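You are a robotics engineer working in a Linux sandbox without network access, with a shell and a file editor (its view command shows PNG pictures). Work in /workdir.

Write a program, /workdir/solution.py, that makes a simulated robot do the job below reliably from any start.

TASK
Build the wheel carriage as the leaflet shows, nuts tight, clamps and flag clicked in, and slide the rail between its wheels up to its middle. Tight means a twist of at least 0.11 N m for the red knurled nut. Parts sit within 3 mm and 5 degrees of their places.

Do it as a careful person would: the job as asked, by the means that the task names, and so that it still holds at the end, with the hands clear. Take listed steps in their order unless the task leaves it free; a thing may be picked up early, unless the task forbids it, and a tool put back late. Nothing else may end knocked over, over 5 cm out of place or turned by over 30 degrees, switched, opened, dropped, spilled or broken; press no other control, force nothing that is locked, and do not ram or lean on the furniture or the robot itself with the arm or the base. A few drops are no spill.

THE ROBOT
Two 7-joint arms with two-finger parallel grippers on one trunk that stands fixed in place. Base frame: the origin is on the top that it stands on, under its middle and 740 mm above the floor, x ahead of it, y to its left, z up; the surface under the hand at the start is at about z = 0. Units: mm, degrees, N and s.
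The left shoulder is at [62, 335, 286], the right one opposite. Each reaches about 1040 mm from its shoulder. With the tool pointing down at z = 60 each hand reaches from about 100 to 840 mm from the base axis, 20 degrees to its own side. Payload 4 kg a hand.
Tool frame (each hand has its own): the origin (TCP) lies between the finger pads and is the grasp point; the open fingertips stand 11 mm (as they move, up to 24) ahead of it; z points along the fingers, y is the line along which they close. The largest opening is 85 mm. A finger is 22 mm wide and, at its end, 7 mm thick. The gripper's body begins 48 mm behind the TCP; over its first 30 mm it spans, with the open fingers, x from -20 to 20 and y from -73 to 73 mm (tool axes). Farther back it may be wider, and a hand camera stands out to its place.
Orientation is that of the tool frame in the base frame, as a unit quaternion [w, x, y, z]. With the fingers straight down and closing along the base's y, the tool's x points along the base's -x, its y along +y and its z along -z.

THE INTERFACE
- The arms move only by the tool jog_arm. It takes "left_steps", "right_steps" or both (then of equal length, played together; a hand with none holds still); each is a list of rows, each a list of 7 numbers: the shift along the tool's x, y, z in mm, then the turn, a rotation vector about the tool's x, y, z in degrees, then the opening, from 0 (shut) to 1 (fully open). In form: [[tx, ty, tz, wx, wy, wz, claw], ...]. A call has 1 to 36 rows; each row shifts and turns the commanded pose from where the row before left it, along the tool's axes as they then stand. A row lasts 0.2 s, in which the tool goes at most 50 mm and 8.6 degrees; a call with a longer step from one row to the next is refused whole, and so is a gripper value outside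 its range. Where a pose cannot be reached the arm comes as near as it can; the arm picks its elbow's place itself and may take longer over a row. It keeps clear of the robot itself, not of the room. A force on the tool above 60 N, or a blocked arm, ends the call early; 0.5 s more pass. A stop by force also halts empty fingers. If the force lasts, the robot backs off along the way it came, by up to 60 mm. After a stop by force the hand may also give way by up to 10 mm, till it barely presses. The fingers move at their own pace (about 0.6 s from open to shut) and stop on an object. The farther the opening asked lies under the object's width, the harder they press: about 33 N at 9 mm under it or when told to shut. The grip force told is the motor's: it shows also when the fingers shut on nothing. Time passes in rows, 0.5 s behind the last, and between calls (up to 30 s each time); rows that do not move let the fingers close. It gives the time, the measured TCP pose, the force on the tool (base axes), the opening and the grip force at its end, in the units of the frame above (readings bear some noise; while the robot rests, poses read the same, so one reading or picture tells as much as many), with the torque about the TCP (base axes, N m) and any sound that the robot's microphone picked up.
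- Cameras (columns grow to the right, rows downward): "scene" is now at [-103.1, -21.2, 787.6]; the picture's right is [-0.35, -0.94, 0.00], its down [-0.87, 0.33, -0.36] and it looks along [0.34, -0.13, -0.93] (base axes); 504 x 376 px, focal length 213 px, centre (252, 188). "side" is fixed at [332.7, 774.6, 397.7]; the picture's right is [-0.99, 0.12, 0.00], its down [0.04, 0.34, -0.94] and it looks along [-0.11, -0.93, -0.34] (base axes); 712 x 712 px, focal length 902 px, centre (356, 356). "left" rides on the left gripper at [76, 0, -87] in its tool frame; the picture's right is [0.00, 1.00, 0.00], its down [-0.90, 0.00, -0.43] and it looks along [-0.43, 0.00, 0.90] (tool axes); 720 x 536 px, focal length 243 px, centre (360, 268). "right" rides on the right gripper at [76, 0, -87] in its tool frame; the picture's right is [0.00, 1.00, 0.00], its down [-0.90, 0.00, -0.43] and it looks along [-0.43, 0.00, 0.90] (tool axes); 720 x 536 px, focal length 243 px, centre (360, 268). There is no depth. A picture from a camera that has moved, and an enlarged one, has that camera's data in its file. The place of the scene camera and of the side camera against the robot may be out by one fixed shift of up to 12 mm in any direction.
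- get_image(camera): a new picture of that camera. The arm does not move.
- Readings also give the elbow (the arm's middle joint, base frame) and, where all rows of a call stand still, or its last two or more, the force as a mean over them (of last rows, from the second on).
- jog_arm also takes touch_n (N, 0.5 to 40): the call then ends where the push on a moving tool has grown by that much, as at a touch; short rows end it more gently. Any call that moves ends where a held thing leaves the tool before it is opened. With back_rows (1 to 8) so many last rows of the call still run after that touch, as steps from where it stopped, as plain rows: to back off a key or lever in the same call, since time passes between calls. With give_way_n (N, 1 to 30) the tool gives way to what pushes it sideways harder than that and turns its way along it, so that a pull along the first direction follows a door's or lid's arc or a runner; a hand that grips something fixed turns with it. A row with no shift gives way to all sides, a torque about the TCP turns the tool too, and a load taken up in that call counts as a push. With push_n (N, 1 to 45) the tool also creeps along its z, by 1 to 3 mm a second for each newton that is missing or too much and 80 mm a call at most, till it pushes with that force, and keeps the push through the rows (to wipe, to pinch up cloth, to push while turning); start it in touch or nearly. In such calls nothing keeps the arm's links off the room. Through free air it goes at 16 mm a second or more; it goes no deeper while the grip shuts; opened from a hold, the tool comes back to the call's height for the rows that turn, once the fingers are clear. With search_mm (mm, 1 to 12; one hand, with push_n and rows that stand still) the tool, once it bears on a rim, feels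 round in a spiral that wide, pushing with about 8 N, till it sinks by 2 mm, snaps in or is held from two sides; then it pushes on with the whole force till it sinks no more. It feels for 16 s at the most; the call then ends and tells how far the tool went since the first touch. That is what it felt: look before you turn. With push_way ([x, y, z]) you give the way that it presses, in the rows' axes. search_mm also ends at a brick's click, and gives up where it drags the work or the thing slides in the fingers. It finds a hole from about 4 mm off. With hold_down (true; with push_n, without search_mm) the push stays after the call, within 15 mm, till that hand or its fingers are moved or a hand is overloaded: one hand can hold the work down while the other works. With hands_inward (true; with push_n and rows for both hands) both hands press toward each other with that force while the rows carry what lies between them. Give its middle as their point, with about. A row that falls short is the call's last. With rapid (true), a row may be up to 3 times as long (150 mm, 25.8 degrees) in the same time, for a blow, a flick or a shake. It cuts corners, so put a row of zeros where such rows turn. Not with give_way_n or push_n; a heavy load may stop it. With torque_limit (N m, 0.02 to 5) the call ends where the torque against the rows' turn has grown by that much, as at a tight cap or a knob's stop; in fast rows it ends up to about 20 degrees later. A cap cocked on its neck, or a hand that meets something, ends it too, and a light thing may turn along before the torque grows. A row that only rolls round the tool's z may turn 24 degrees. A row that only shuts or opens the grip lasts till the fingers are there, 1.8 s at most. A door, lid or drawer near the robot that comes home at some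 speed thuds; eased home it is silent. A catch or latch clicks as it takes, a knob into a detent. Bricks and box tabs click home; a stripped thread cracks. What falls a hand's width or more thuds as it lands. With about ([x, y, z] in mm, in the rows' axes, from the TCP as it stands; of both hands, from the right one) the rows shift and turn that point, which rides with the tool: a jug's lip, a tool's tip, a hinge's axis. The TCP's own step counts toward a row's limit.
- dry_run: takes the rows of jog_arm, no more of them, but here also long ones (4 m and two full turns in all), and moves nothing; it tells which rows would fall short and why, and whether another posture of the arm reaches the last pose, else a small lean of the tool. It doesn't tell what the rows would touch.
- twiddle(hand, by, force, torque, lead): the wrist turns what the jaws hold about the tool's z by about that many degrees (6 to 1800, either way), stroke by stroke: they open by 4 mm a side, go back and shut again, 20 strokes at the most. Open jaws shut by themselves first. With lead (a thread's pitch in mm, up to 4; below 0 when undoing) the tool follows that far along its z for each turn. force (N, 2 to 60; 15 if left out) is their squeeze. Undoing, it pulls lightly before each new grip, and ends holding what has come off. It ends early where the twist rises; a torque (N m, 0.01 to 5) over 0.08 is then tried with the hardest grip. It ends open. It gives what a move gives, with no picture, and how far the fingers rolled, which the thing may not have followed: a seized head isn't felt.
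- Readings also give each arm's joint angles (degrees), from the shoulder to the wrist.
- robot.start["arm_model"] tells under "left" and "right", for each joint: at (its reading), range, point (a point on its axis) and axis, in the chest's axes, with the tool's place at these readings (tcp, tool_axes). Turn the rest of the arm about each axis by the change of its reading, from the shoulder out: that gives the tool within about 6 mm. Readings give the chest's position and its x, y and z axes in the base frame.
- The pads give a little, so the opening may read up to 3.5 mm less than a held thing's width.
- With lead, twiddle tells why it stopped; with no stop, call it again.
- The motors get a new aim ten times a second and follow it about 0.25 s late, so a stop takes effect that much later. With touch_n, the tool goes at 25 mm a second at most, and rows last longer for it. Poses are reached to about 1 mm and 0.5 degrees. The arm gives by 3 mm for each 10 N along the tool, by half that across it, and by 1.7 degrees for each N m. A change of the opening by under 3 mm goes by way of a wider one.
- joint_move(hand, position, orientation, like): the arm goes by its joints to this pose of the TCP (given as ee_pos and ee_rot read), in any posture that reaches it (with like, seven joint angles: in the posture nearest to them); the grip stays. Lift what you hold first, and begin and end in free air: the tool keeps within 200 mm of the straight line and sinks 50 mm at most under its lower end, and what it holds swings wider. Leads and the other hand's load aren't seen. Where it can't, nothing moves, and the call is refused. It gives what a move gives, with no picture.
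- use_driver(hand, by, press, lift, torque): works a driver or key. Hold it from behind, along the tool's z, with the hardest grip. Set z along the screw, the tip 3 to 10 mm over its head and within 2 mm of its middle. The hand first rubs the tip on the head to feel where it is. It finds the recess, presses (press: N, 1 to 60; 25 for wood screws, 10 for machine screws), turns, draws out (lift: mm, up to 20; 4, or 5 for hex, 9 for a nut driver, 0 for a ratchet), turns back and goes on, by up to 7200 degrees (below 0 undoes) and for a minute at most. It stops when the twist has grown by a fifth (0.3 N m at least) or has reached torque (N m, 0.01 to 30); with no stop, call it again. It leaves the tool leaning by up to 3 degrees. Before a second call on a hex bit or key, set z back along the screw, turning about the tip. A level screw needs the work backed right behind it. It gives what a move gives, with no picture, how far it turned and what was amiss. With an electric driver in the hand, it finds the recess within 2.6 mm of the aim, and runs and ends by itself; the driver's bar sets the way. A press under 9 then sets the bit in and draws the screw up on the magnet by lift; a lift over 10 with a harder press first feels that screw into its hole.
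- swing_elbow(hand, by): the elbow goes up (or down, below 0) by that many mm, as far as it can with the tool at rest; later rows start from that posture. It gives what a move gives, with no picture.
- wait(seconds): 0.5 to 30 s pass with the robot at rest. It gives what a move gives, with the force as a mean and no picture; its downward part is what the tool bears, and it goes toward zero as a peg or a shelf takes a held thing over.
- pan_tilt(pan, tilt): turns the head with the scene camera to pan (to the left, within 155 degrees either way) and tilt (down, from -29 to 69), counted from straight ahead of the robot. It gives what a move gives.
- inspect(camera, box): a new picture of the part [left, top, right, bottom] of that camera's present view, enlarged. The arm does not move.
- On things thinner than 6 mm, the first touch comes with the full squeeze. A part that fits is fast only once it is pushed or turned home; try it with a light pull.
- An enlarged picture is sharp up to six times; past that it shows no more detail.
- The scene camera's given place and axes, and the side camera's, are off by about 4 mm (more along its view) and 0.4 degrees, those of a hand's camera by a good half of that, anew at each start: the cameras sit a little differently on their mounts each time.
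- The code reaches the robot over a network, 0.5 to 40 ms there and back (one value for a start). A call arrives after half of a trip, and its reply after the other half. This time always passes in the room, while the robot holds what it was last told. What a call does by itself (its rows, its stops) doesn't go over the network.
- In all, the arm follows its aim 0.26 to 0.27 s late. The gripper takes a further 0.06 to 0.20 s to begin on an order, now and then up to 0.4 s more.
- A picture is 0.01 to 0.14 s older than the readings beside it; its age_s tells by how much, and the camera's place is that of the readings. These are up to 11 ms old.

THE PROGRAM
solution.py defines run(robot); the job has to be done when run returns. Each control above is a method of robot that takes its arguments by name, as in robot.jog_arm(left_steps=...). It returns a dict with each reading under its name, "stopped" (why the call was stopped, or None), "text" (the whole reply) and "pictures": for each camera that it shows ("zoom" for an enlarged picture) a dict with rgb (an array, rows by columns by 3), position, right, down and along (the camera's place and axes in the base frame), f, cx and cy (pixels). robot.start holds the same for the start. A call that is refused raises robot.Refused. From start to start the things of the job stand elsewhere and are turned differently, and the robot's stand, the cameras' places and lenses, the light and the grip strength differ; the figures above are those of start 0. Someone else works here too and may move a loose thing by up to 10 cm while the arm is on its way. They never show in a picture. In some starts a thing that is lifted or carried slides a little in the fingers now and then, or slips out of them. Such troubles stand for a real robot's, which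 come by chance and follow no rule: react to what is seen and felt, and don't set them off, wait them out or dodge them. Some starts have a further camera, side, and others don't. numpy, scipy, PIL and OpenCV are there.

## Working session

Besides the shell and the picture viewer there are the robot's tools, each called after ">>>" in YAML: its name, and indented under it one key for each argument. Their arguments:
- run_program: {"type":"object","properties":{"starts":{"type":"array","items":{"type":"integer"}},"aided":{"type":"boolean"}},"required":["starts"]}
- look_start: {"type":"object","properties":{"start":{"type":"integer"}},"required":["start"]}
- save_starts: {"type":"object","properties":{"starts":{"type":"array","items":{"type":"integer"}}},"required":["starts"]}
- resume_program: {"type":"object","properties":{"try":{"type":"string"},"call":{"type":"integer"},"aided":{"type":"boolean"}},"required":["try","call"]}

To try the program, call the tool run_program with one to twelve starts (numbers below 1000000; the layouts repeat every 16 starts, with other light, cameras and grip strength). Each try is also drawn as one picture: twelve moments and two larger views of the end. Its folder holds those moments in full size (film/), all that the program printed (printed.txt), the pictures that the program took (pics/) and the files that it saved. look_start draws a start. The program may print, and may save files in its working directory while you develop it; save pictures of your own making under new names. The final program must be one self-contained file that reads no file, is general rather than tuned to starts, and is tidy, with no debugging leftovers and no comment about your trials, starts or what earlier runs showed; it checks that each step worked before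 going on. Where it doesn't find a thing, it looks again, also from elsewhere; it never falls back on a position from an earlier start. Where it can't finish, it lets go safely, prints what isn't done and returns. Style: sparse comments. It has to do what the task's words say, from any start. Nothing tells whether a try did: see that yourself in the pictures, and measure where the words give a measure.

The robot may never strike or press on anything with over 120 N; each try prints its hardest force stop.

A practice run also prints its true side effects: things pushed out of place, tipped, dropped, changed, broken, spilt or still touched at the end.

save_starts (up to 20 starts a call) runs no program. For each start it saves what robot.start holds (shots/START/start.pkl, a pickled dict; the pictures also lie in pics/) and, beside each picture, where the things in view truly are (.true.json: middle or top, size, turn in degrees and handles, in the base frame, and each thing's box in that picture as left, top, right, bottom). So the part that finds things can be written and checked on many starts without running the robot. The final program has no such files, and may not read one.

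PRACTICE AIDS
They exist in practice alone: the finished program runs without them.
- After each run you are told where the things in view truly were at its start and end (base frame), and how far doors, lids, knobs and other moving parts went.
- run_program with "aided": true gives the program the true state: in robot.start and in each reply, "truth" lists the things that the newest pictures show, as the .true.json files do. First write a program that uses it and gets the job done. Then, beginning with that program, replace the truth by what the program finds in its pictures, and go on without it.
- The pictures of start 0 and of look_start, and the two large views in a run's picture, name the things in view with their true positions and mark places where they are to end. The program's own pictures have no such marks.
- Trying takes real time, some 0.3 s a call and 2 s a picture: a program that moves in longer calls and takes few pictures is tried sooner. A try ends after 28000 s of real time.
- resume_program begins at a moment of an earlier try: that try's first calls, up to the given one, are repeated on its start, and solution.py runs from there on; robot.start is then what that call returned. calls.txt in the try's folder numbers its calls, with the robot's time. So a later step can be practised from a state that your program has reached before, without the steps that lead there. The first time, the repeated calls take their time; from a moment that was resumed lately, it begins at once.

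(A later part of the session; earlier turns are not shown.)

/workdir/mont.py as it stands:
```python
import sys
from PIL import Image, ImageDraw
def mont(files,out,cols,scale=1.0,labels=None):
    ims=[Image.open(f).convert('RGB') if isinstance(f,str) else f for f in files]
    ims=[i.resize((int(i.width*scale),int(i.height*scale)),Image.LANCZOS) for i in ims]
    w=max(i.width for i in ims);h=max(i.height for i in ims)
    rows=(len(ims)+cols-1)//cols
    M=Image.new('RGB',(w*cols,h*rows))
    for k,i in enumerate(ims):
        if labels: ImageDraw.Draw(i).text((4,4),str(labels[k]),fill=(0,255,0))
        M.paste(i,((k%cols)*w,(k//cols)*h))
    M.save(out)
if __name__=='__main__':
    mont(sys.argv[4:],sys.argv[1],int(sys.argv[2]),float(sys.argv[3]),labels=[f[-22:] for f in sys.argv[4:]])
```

View /workdir/v/side_0.png

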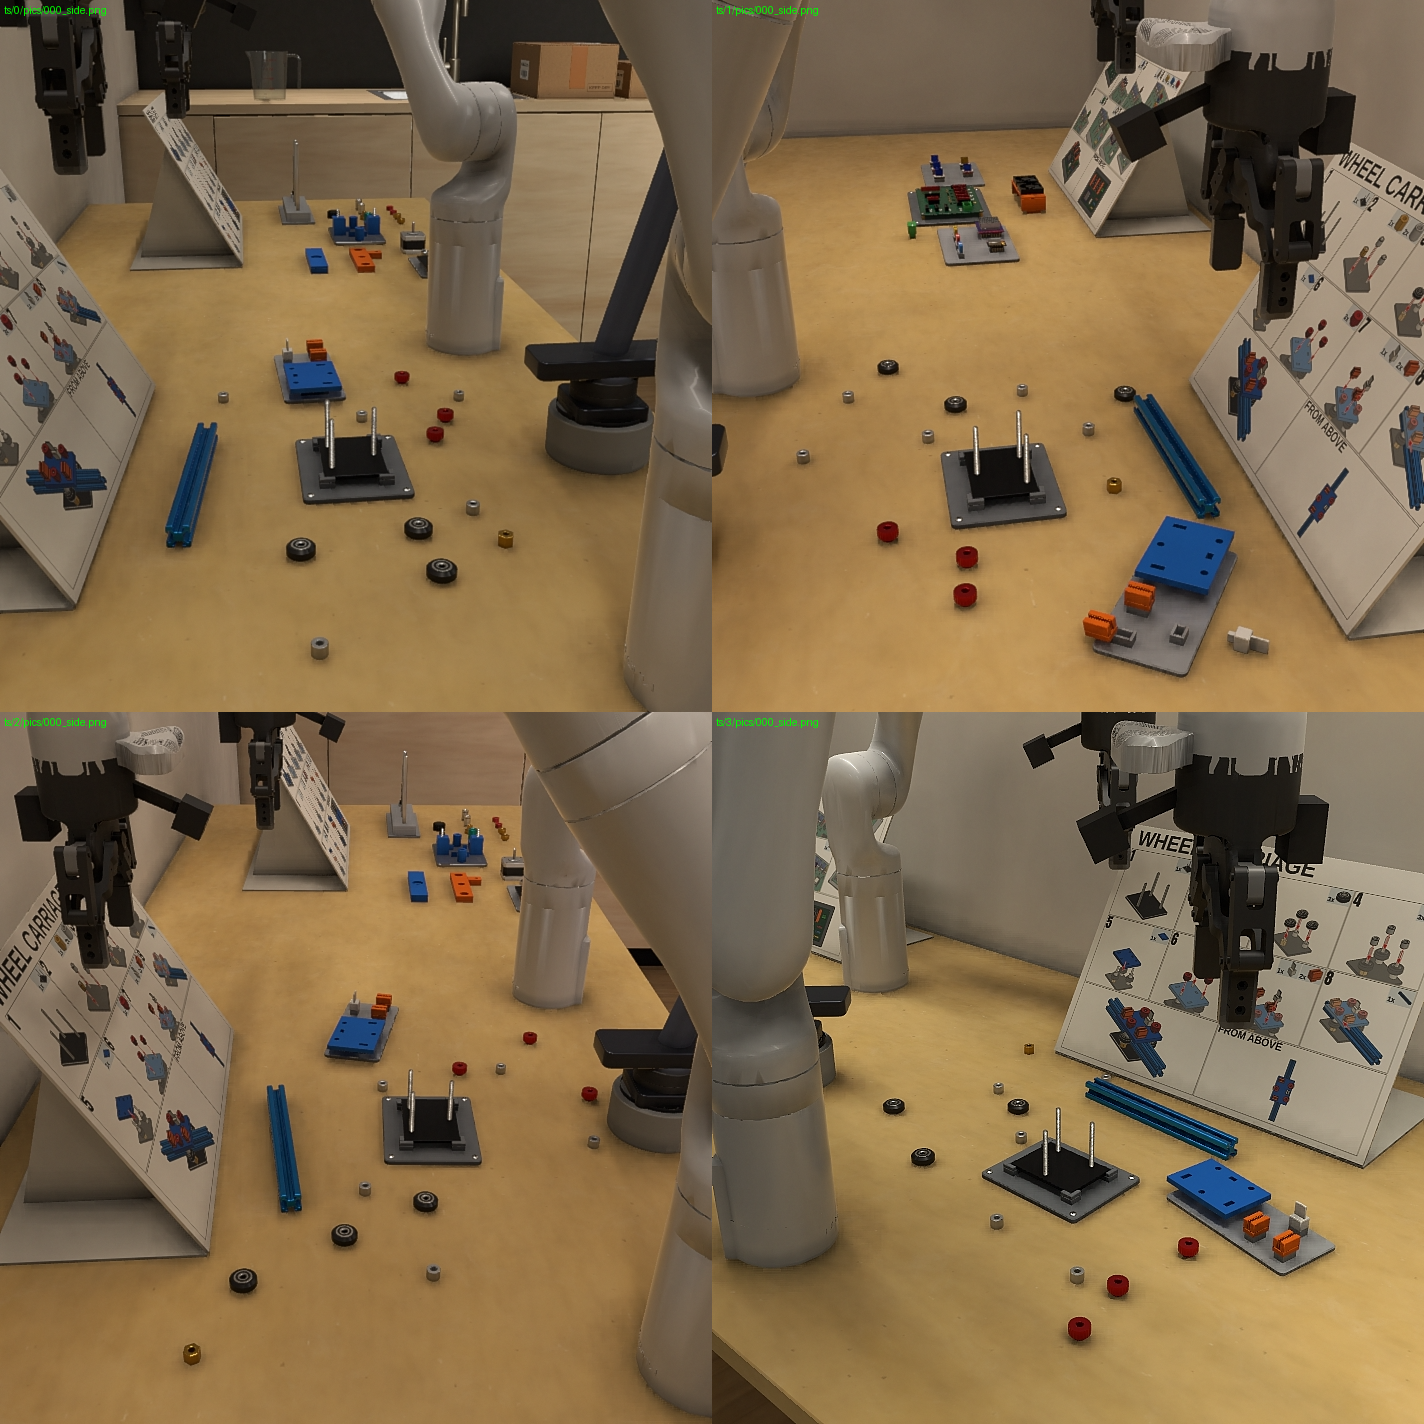

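View /workdir/v/side_4.png

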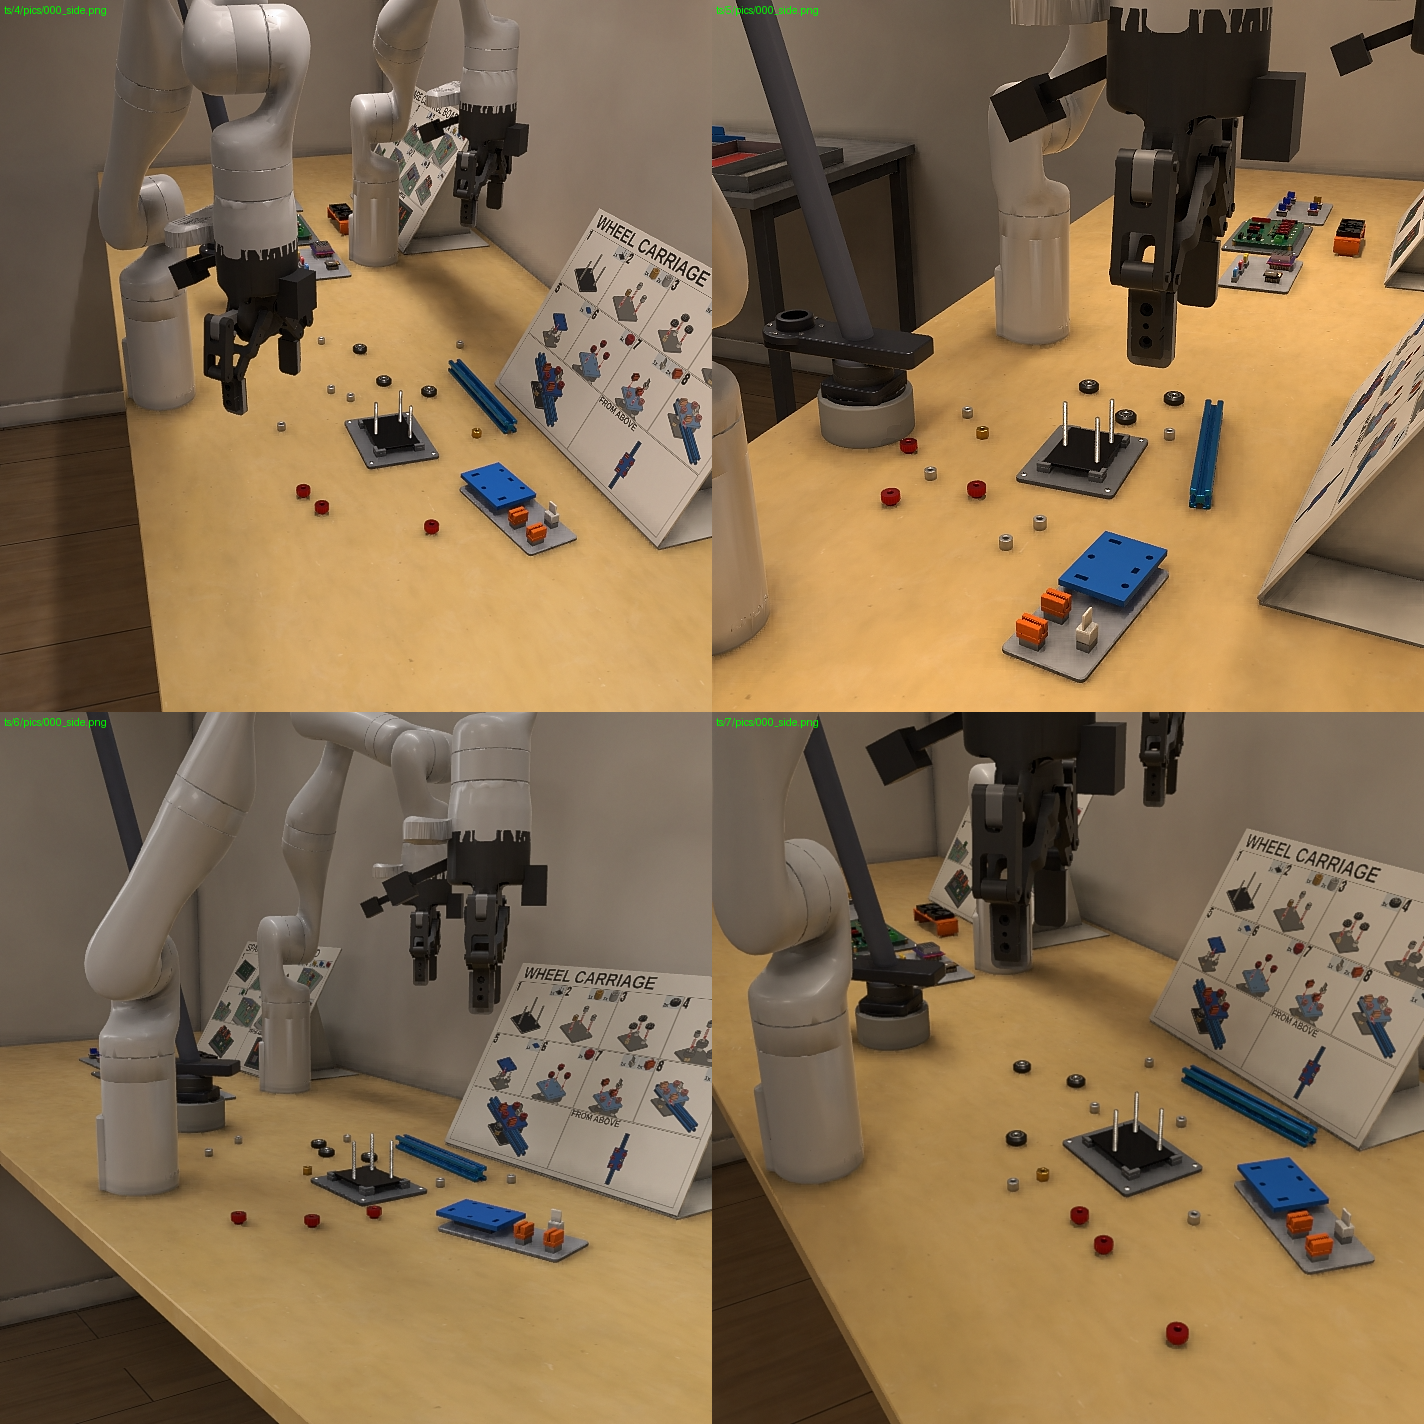

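View /workdir/v/side_8.png

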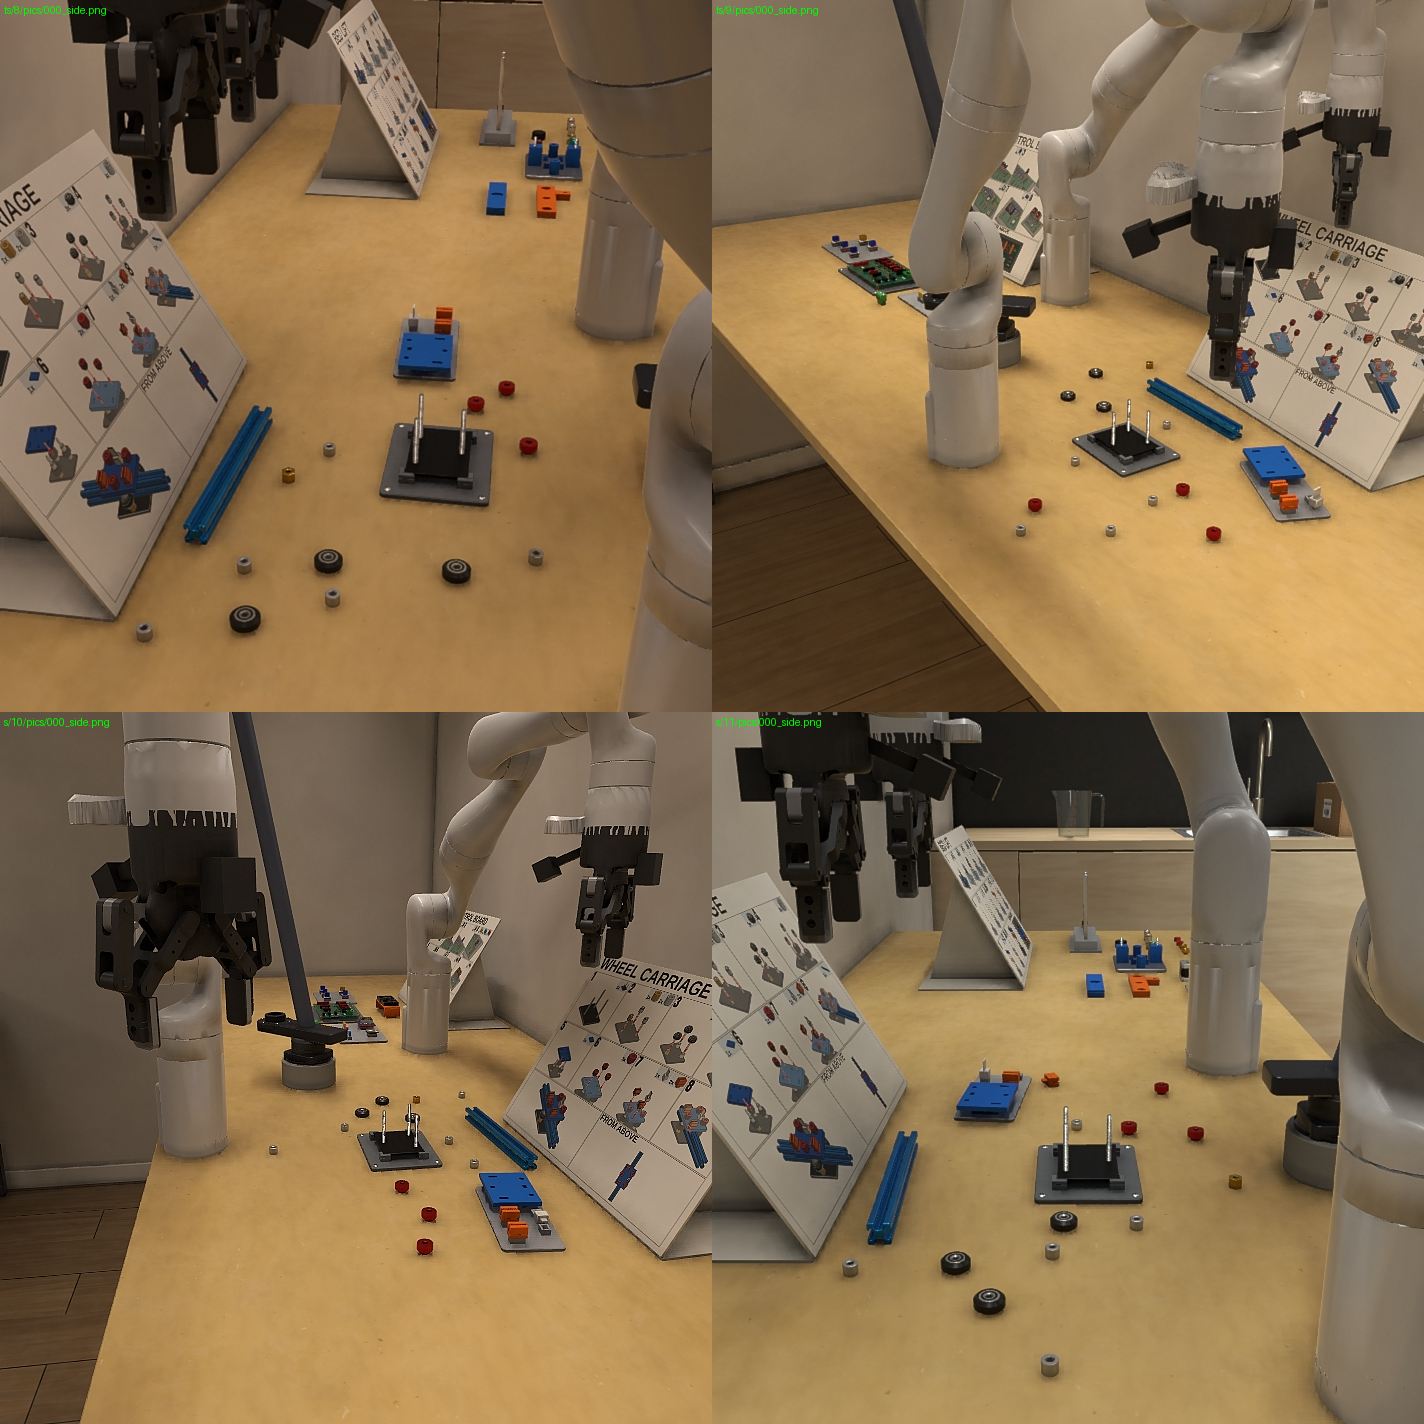

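View /workdir/v/side_12.png

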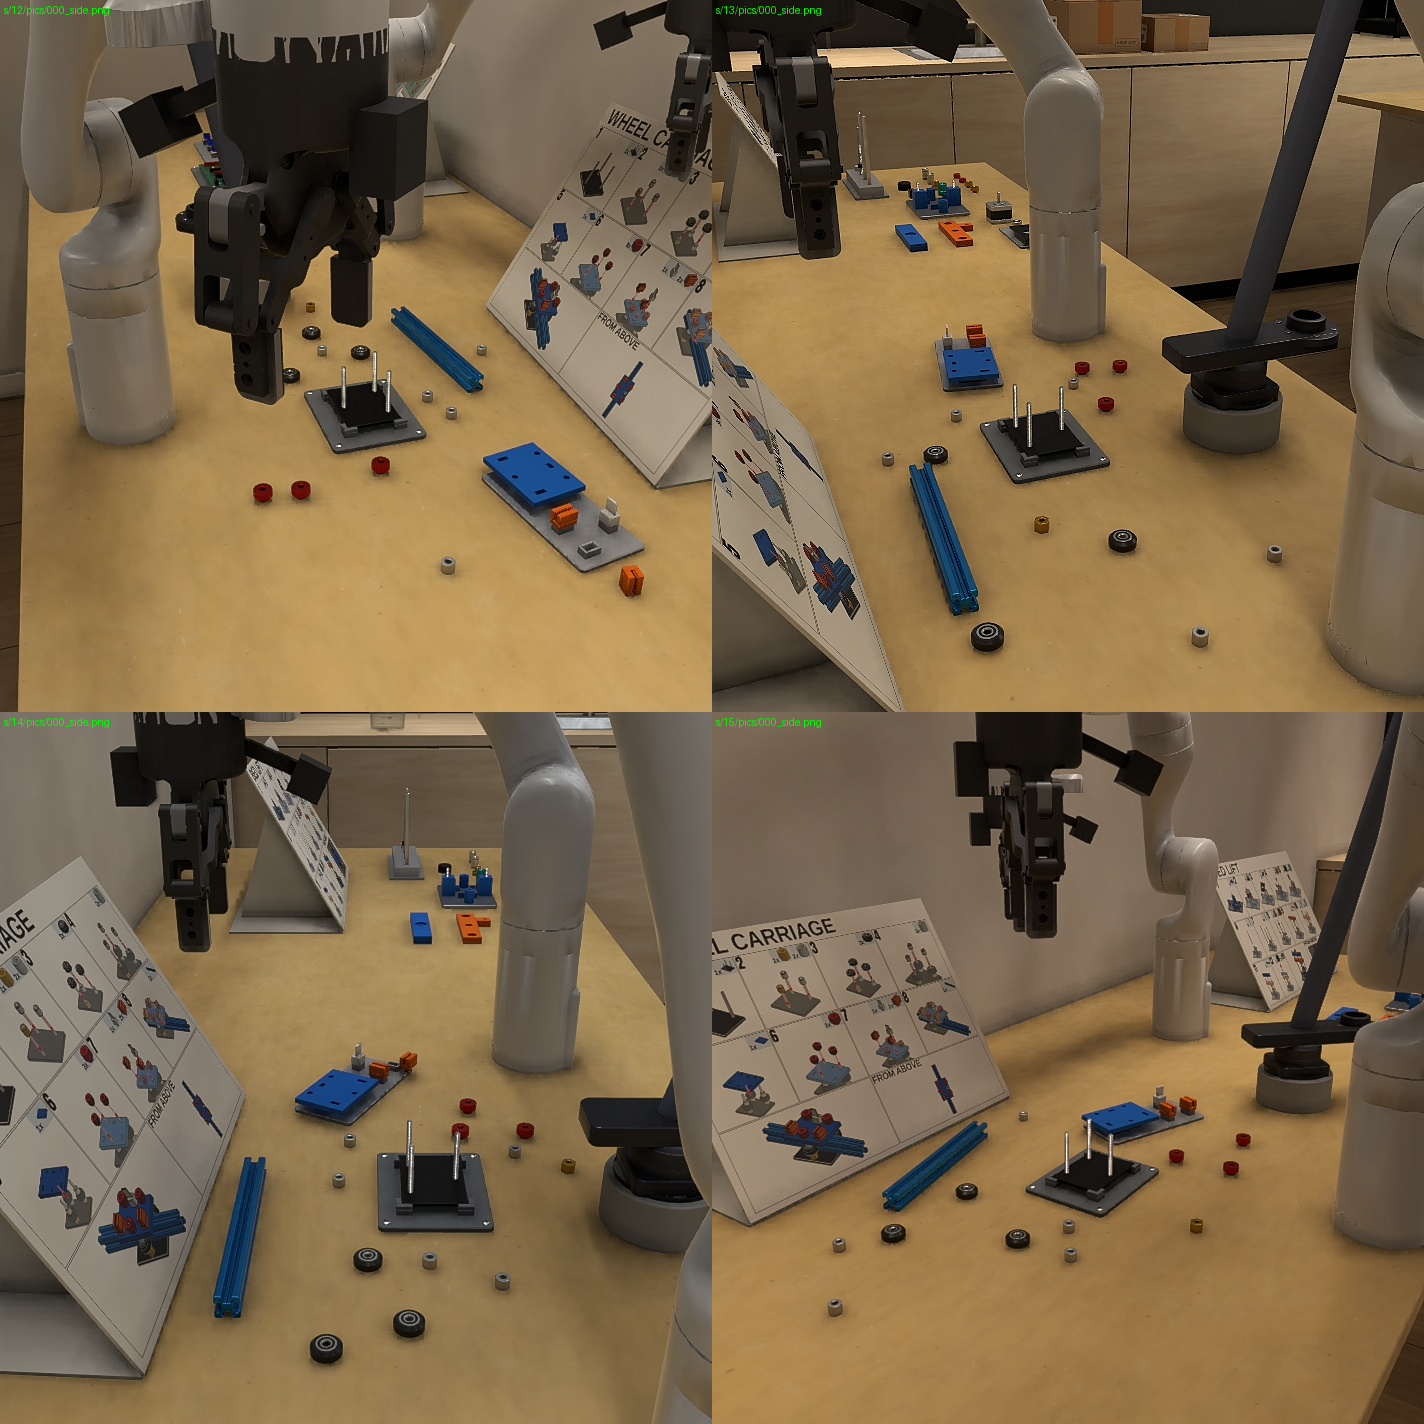

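```bash
cd /workdir; mkdir -p dev; cat > dev/base0.py <<'E'
import numpy as np, pickle, time, os
from scipy.spatial.transform import Rotation as Rot
from PIL import Image
def q2R(q): return Rot.from_quat([q[1],q[2],q[3],q[0]]).as_matrix()
def down(yaw):
    return Rot.from_euler('z',yaw,degrees=True).as_matrix()@np.diag([-1.,1,-1])
class H:
    def __init__(s,robot,side):
        s.r=robot;s.side=side;s.last=robot.start;s.grip=1.0
    def pose(s):
        return np.array(s.last[s.side+'_ee_pos']),q2R(s.last[s.side+'_ee_rot'])
    def go(s,p,R,grip=None,step=40,**kw):
        if grip is not None:s.grip=grip
        p0,R0=s.pose();p=np.array(p,float)
        rv=Rot.from_matrix(R0.T@R).as_rotvec()
        n=int(max(1,np.ceil(np.linalg.norm(p-p0)/step),np.ceil(np.degrees(np.linalg.norm(rv))/8)))
        rows=[];Rc=R0
        for i in range(n):
            rows.append([*(Rc.T@(p-p0)/n),*np.degrees(rv/n),s.grip]);Rc=Rc@Rot.from_rotvec(rv/n).as_matrix()
        rows=[[float(v) for v in r] for r in rows]
        t=time.time()
        s.last=s.r.jog_arm(**{s.side+'_steps':rows},**kw)
        p1,R1=s.pose()
        print('go',n,'err',(p1-p).round(2),np.degrees(Rot.from_matrix(R1@R.T).as_rotvec()).round(2),s.last['stopped'],'t',s.last['time_s'],'pics',list(s.last.get('pictures',{})),round(time.time()-t,2))
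        return s.last
def save(name,pic):
    Image.fromarray(pic['rgb']).save(name+'.png');pickle.dump(pic,open(name+'.pkl','wb'))
E
cat dev/base0.py - > solution.py <<'E'
def run(robot):
    print(os.getcwd(),[a for a in dir(robot) if a[0]!='_'])
    L=H(robot,'left')
    R=down(0)@Rot.from_euler('y',-25,degrees=True).as_matrix()
    r=L.go([380,30,200],R)
    print(r['text']); print(r.keys())
    t=time.time();r=robot.get_image(camera='left');print(time.time()-t,r['text'],r.keys())
    save('leaf',r['pictures']['left'])
    for k,box in enumerate([[180,0,540,268],[180,60,360,194],[360,60,540,194],[180,150,360,284],[360,150,540,284]]):
        t=time.time();r=robot.inspect(camera='left',box=box);print(time.time()-t,r['text'])
        p=r['pictures']['zoom'];print({k:(v.shape if k=='rgb' else v) for k,v in p.items()})
    L.go([380,30,200],R)
    L.go([380,30,200],R)
    L.go([300,30,200],down(0))
    r=robot.get_image(camera='left')
    L.go([300,30,200],down(90))
    r=robot.get_image(camera='left')
    print(r['text'])
E
```

```text
(no output)
```

>>> run_program:
  starts: [0]
  aided: true

```text
start 0: the program ran to its end; ended at 8 s after 13 calls; force stops 0; side effects: none; picture: runs/003_start0/film.png
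truly, at the start (base frame, mm): round spacer middle [105.0, -145.0, 5.0], turned -13.0 degrees; guide wheel middle [204.0, 130.0, 5.0], turned 12.0 degrees; round spacer middle [368.0, -171.0, 5.0], turned -142.0 degrees; round spacer middle [150.0, 101.0, 5.0], turned -128.0 degrees; guide wheel middle [302.0, 150.0, 5.0], turned -77.0 degrees; round spacer middle [221.0, -101.0, 5.0], turned 37.0 degrees; guide wheel middle [197.0, 193.0, 5.0], turned -104.0 degrees; round spacer middle [298.0, 272.0, 5.0], turned -90.0 degrees; hex spacer middle [136.0, 154.0, 5.0], turned -16.0 degrees; top plate middle [267.0, -190.0, 18.0], turned -87.0 degrees; slotted rail middle [391.0, 28.0, 10.0], turned -95.0 degrees; red knurled nut middle [153.0, -44.0, 6.0], turned -106.0 degrees; red knurled nut middle [133.0, -90.0, 6.0], turned 38.0 degrees; red knurled nut middle [160.0, -203.0, 6.0], turned -102.0 degrees; belt clamp middle [254.0, -256.0, 16.0], turned -87.0 degrees; belt clamp middle [256.0, -291.0, 16.0], turned -87.0 degrees
truly, at the end (base frame, mm): round spacer middle [105.0, -145.0, 5.0], turned -13.0 degrees; guide wheel middle [204.0, 130.0, 5.0], turned 12.0 degrees; round spacer middle [368.0, -171.0, 5.0], turned -142.0 degrees; round spacer middle [150.0, 101.0, 5.0], turned -128.0 degrees; guide wheel middle [302.0, 150.0, 5.0], turned -77.0 degrees; round spacer middle [221.0, -101.0, 5.0], turned 37.0 degrees; guide wheel middle [197.0, 193.0, 5.0], turned -104.0 degrees; round spacer middle [298.0, 272.0, 5.0], turned -90.0 degrees; hex spacer middle [136.0, 154.0, 5.0], turned -16.0 degrees; top plate middle [267.0, -190.0, 18.0], turned -87.0 degrees; slotted rail middle [391.0, 28.0, 10.0], turned -95.0 degrees; red knurled nut middle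 [153.0, -44.0, 6.0], turned -106.0 degrees; red knurled nut middle [133.0, -90.0, 6.0], turned 38.0 degrees; red knurled nut middle [160.0, -203.0, 6.0], turned -102.0 degrees; belt clamp middle [254.0, -256.0, 16.0], turned -87.0 degrees; belt clamp middle [256.0, -291.0, 16.0], turned -87.0 degrees
]
chest axes: [[1.0, 0.0, 0.0], [0.0, 1.0, 0.0], [0.0, 0.0, 1.0]]
head pan, tilt: [-20.4, 68.8]
dict_keys(['stopped', 'text', 'time_s', 'left_ee_pos', 'left_ee_rot', 'left_ft_force', 'left_torque', 'left_grip_width', 'left_grasp_force', 'left_joint angles', 'left_elbow', 'right_ee_pos', 'right_ee_rot', 'right_ft_force', 'right_torque', 'right_grip_width', 'right_grasp_force', 'right_joint angles', 'right_elbow', "left joints allow a turn about the tool's z of", 'chest position', 'chest axes', 'head pan, tilt', 'truth', 'pictures'])
0.9841263294219971 taken dict_keys(['stopped', 'text', 'taken', 'truth', 'pictures'])
0.8188893795013428 2.00 times; it has an f, cx and cy of its own
{'position': array([273.7,  29.2, 247.6]), 'right': array([ 3.9e-03,  1.0e+00, -9.0e-04]), 'down': array([ 0.6369, -0.0018,  0.7709]), 'along': array([ 0.7709, -0.0036, -0.6369]), 'f': 486.8, 'cx': 360.0, 'cy': 536.0, 'age_s': 0.088, 'rgb': (536, 720, 3)}
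0.6453862190246582 4.00 times; it has an f, cx and cy of its own
{'position': array([273.7,  29.2, 247.6]), 'right': array([ 3.9e-03,  1.0e+00, -9.0e-04]), 'down': array([ 0.637 , -0.0018,  0.7709]), 'along': array([ 0.7709, -0.0036, -0.637 ]), 'f': 973.6, 'cx': 720.0, 'cy': 832.0, 'age_s': 0.085, 'rgb': (536, 720, 3)}
0.7013692855834961 4.00 times; it has an f, cx and cy of its own
{'position': array([273.7,  29.2, 247.6]), 'right': array([ 0.0039,  1.    , -0.001 ]), 'down': array([ 0.637 , -0.0017,  0.7709]), 'along': array([ 0.7709, -0.0036, -0.637 ]), 'f': 973.6, 'cx': 0.0, 'cy': 832.0, 'age_s': 0.081, 'rgb': (536, 720, 3)}
0.6778964996337891 4.00 times; it has an f, cx and cy of its own
{'position': array([273.8,  29.2, 247.6]), 'right': array([ 0.0039,  1.    , -0.001 ]), 'down': array([ 0.637 , -0.0017,  0.7709]), 'along': array([ 0.7709, -0.0036, -0.637 ]), 'f': 973.6, 'cx': 720.0, 'cy': 472.0, 'age_s': 0.068, 'rgb': (536, 720, 3)}
0.5735843181610107 4.00 times; it has an f, cx and cy of its own
{'position': array([273.8,  29.2, 247.7]), 'right': array([ 0.0039,  1.    , -0.001 ]), 'down': array([ 0.637 , -0.0017,  0.7709]), 'along': array([ 0.7709, -0.0036, -0.637 ]), 'f': 973.6, 'cx': 0.0, 'cy': 472.0, 'age_s': 0.098, 'rgb': (536, 720, 3)}
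go 1 err [ 0.8 -0.7 -0.2] [-0.05  0.04  0.22] None t 2.9 pics [] 0.42
go 1 err [ 0.4  1.  -0.5] [0.04 0.04 0.36] None t 3.6 pics [] 0.37
go 4 err [ 0.3 -0.7  0. ] [ 0.   -0.34 -0.57] None t 5.0 pics [] 0.66
go 12 err [ 0.   1.1 -0.5] [-0.08  0.08  0.16] None t 7.9 pics [] 1.36
taken
```

```bash
cd /workdir; ls -R runs/003_start0 | head -60; cat runs/003_start0/printed.txt | head -40; cat runs/003_start0/calls.txt; ls; cat runs/003_start0/pics/002_left.true.json | head -c 1500
```

```text
runs/003_start0:
calls.txt
film
film.png
leaf.pkl
leaf.png
pics
printed.txt
solution.py

runs/003_start0/film:
00_0s.png
01_0s.png
02_0s.png
03_8s.png
04_8s.png
05_8s.png
06_8s.png
07_8s.png
08_8s.png
09_8s.png
10_8s.png
11_8s.png

runs/003_start0/pics:
000_left.json
000_left.png
000_right.json
000_right.png
000_scene.json
000_scene.png
000_side.json
000_side.png
002_left.json
002_left.png
003_zoom.json
003_zoom.png
004_zoom.json
004_zoom.png
005_zoom.json
005_zoom.png
006_zoom.json
006_zoom.png
007_zoom.json
007_zoom.png
011_left.json
011_left.png
014_left.json
014_left.png
/workdir/runs/003_start0 ['Refused', 'start']
go 4 err [-1.6 -0.5  0.6] [ 0.05  0.04 -0.22] None t 1.7 pics [] 0.96
time_s: 1.7
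left_ee_pos: [378.4, 29.5, 200.6]
left_ee_rot: [0.216, 0.002, 0.976, 0.0]
left_ft_force: [0.7, -0.2, -0.2]
left_torque: [0.08, 0.03, 0.0]
left_grip_width: 85.4
left_grasp_force: 0.0
left_joint angles: [51.4, 16.7, -7.9, 114.9, 37.2, 41.0, 94.6]
left_elbow: [140.0, 238.6, 688.6]
right_ee_pos: [409.2, -358.0, 305.7]
right_ee_rot: [0.001, 0.001, 1.0, 0.0]
right_ft_force: [0.1, 0.3, -0.3]
right_torque: [0.03, 0.02, 0.04]
right_grip_width: 85.2
right_grasp_force: 0.0
right_joint angles: [113.7, -40.2, 76.3, 101.3, 38.9, 90.0, 138.5]
right_elbow: [177.3, -570.8, 611.9]
left joints allow a turn about the tool's z of: [90.0, -350.0]
chest position: [0.1, -0.1, 285.7]
chest axes: [[1.0, 0.0, 0.0], [0.0, 1.0, 0.0], [0.0, 0.0, 1.0]]
head pan, tilt: [-20.4, 68.8]
dict_keys(['stopped', 'text', 'time_s', 'left_ee_pos', 'left_ee_rot', 'left_ft_force', 'left_torque', 'left_grip_width', 'left_grasp_force', 'left_joint angles', 'left_elbow', 'right_ee_pos', 'right_ee_rot', 'right_ft_force', 'right_torque', 'right_grip_width', 'right_grasp_force', 'right_joint angles', 'right_elbow', "left joints allow a turn about the tool's z of", 'chest position', 'chest axes', 'head pan, tilt', 'truth', 'pictures'])
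0.9841263294219971 taken dict_keys(['stopped', 'text', 'taken', 'truth', 'pictures'])
0.8188893795013428 2.00 times; it has an f, cx and cy of its own
{'position': array([273.7,  29.2, 247.6]), 'right': array([ 3.9e-03,  1.0e+00, -9.0e-04]), 'down': array([ 0.6369, -0.0018,  0.7709]), 'along': array([ 0.7709, -0.0036, -0.6369]), 'f': 486.8, 'cx': 360.0, 'cy': 536.0, 'age_s': 0.088, 'rgb': (536, 720, 3)}
0.6453862190246582 4.00 times; it has an f, cx and cy of its own
{'position': array([273.7,  29.2, 247.6]), 'right': array([ 3.9e-03,  1.0e+00, -9.0e-04]), 'down': array([ 0.637 , -0.0018,  0.7709]), 'along': array([ 0.7709, -0.0036, -0.637 ]), 'f': 973.6, 'cx': 720.0, 'cy': 832.0, 'age_s': 0.085, 'rgb': (536, 720, 3)}
0.7013692855834961 4.00 times; it has an f, cx and cy of its own
{'position': array([273.7,  29.2, 247.6]), 'right': array([ 0.0039,  1.    , -0.001 ]), 'down': array([ 0.637 , -0.0017,  0.7709]), 'along': array([ 0.7709, -0.0036, -0.637 ]), 'f': 973.6, 'cx': 0.0, 'cy': 832.0, 'age_s': 0.081, 'rgb': (536, 720, 3)}
0.6778964996337891 4.00 times; it has an f, cx and cy of its own
{'position': array([273.8,  29.2, 247.6]), 'right': array([ 0.0039,  1.    , -0.001 ]), 'down': array([ 0.637 , -0.0017,  0.7709]), 'along': array([ 0.7709, -0.0036, -0.637 ]), 'f': 973.6, 'cx': 720.0, 'cy': 472.0, 'age_s': 0.068, 'rgb': (536, 720, 3)}
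0.5735843181610107 4.00 times; it has an f, cx and cy of its own
{'position': array([273.8,  29.2, 247.7]), 'right': array([ 0.0039,  1.    , -0.001 ]), 'down': array([ 0.637 , -0.0017,  0.7709]), 'along': array([ 0.7709, -0.0036, -0.637 ]), 'f': 973.6, 'cx': 0.0, 'cy': 472.0, 'age_s': 0.098, 'rgb': (536, 720, 3)}
go 1 err [ 0.8 -0.7 -0.2] [-0.05  0.04  0.22] None t 2.9 pics [] 0.42
go 1 err [ 0.4  1.  -0.5] [0.04 0.04 0.36] None t 3.6 pics [] 0.37
go 4 err [ 0.3 -0.7  0. ] [ 0.   -0.34 -0.57] None t 5.0 pics [] 0.66
go 12 err [ 0.   1.1 -0.5] [-0.08  0.08  0.16] None t 7.9 pics [] 1.36
taken
1 1.7 s jog_arm
2 1.7 s get_image
3 2.0 s inspect
4 2.0 s inspect
5 2.0 s inspect
6 2.1 s inspect
7 2.1 s inspect
8 2.9 s jog_arm
9 3.6 s jog_arm
10 5.0 s jog_arm
11 5.0 s get_image
12 7.9 s jog_arm
13 8.0 s get_image
dev
mont.py
pics
runs
shots
solution.py
start0
vcat: runs/003_start0/pics/002_left.true.json: No such file or directory
```

```bash
cd /workdir; python3 mont.py v/a.png 2 1 runs/003_start0/pics/00{4,5,6,7}_zoom.png; python3 -c "
from PIL import Image
Image.open('v/a.png').rotate(180).save('v/a.png')"
```

```text
(no output)
```

View /workdir/v/a.png

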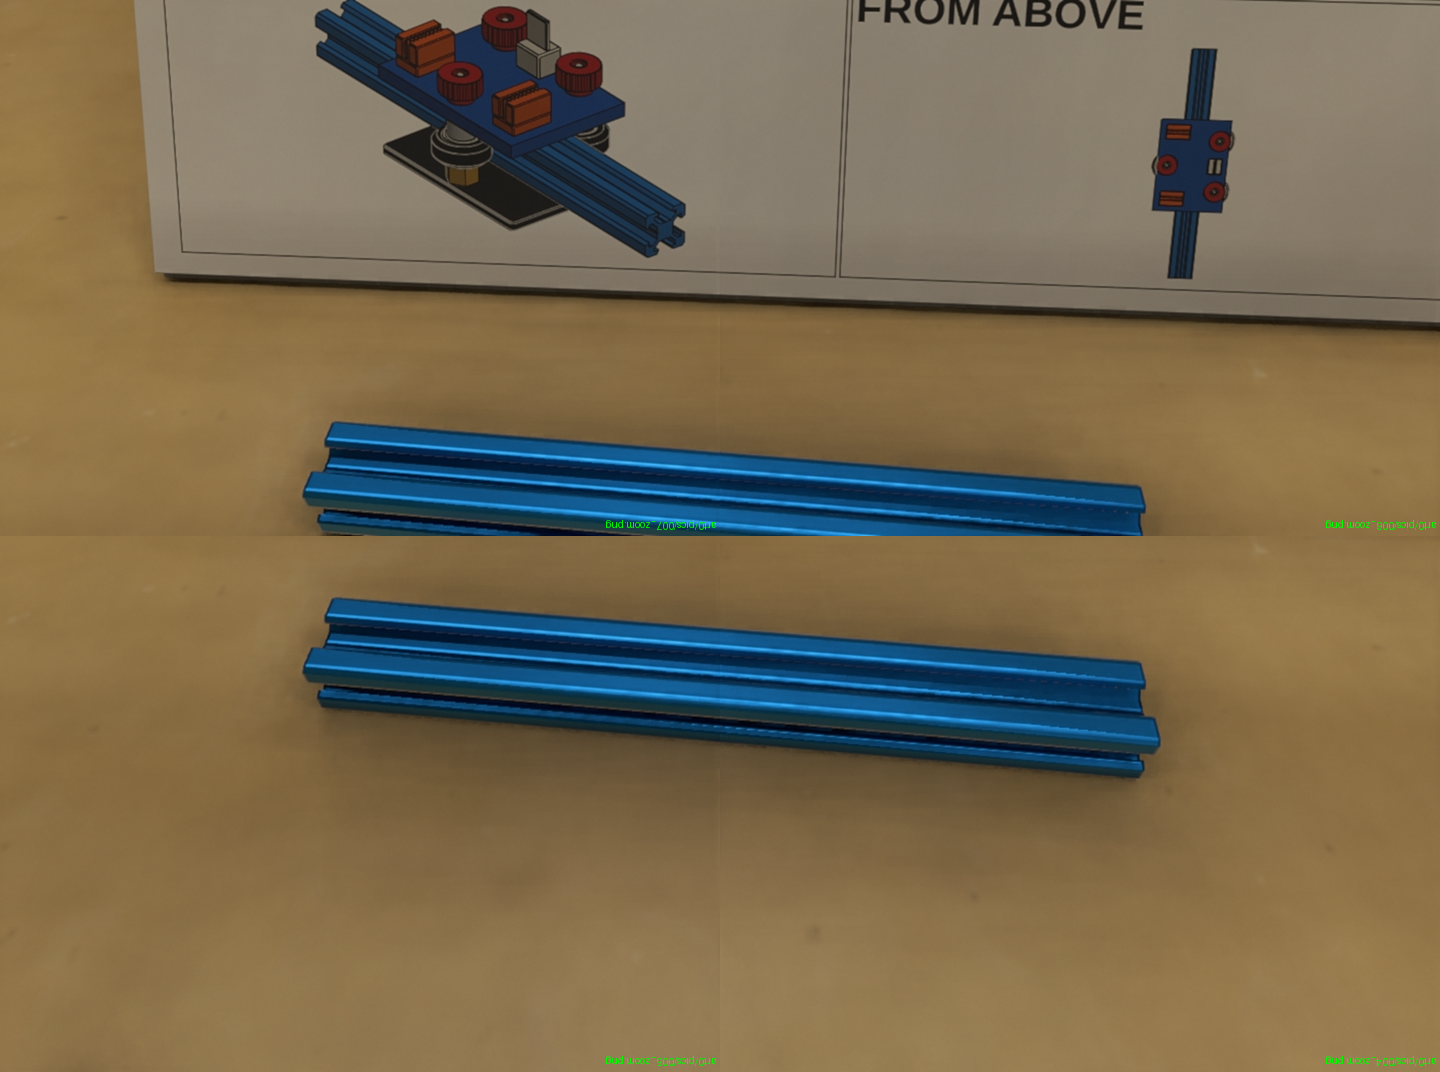

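View /workdir/runs/003_start0/film.png

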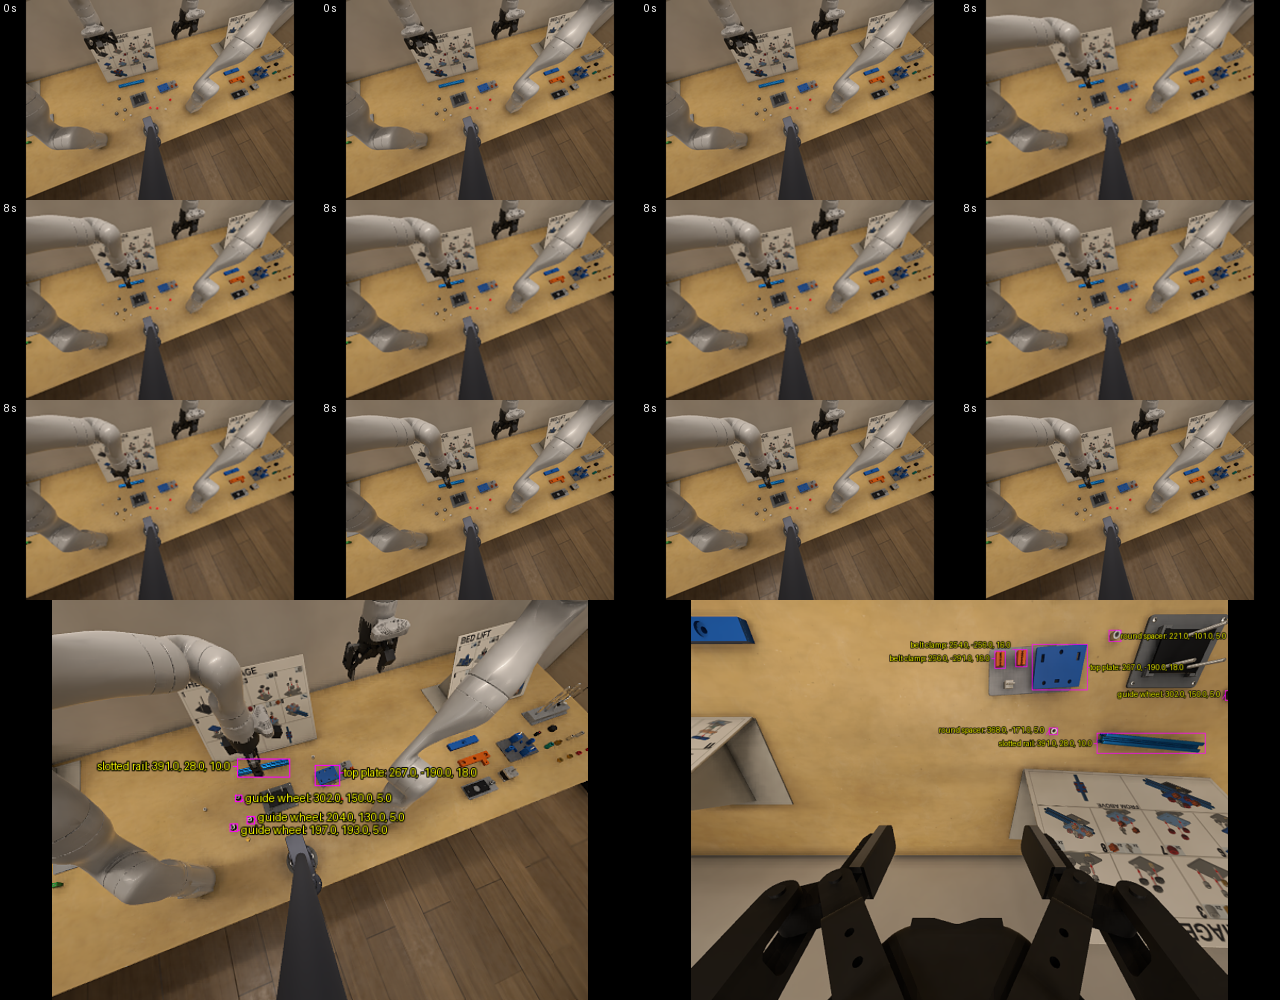

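```bash
cd /workdir; cat >> dev/base0.py <<'E'
def proj(pic,P):
    d=np.array(P,float)-pic['position']
    return np.array([pic['cx']+pic['f']*(d@pic['right'])/(d@pic['along']),pic['cy']+pic['f']*(d@pic['down'])/(d@pic['along'])])
def zoom(robot,cam,pic,P,z=6,name=None):
    u,v=proj(pic,P);H_,W_=pic['rgb'].shape[:2];w,h=W_/z,H_/z
    l=min(max(u-w/2,0),W_-w);t=min(max(v-h/2,0),H_-h)
    r=robot.inspect(camera=cam,box=[int(l),int(t),int(l+w),int(t+h)])
    if name: save(name,r['pictures']['zoom'])
    return r['pictures']['zoom']
E
cat dev/base0.py - > solution.py <<'E'
def run(robot):
    L=H(robot,'left')
    R=down(0)@Rot.from_euler('y',-55,degrees=True).as_matrix()
    r=L.go([390,20,290],R)
    pic=robot.get_image(camera='left')['pictures']['left']
    save('leaf',pic)
    for k,box in enumerate([[230,90,360,187],[360,90,490,187],[230,160,360,257],[360,160,490,257]]):
        r=robot.inspect(camera='left',box=box);save(f'leaf{k}',r['pictures']['zoom'])
    L.go([300,200,250],down(0))
    Rr=H(robot,'right')
    Rr.go([330,-200,110],down(0))
    pic=robot.get_image(camera='right')['pictures']['right'];save('tray',pic)
    zoom(robot,'right',pic,[267,-190,20],3.5,'plate')
    zoom(robot,'right',pic,[270,-275,20],4,'clamps')
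    Rr.go([320,0,110],down(0))
    pic=robot.get_image(camera='right')['pictures']['right'];save('jig',pic)
    zoom(robot,'right',pic,[245,10,20],2.5,'jigz')
    print(Rr.last['truth'])
    p,_=Rr.pose()
    for row in [[0,0,0]]*3+[[0.3,0,0]]*5+[[0,0.3,0]]*5+[[0,0,1]]*5+[[0,0,10],[0,0,-10]]*3+[[10,0,0],[-10,0,0]]*3:
        r=robot.jog_arm(right_steps=[row+[0,0,0,1]])
        q=np.array(r['right_ee_pos']);print(row,(q-p).round(2),q,r['right_ee_rot'],r['right_ft_force']);p=q
    for k in range(4):
        r=robot.wait(seconds=0.5);print(r['right_ee_pos'],r['right_ft_force'],r['right_torque'])
E
```

```text
(no output)
```

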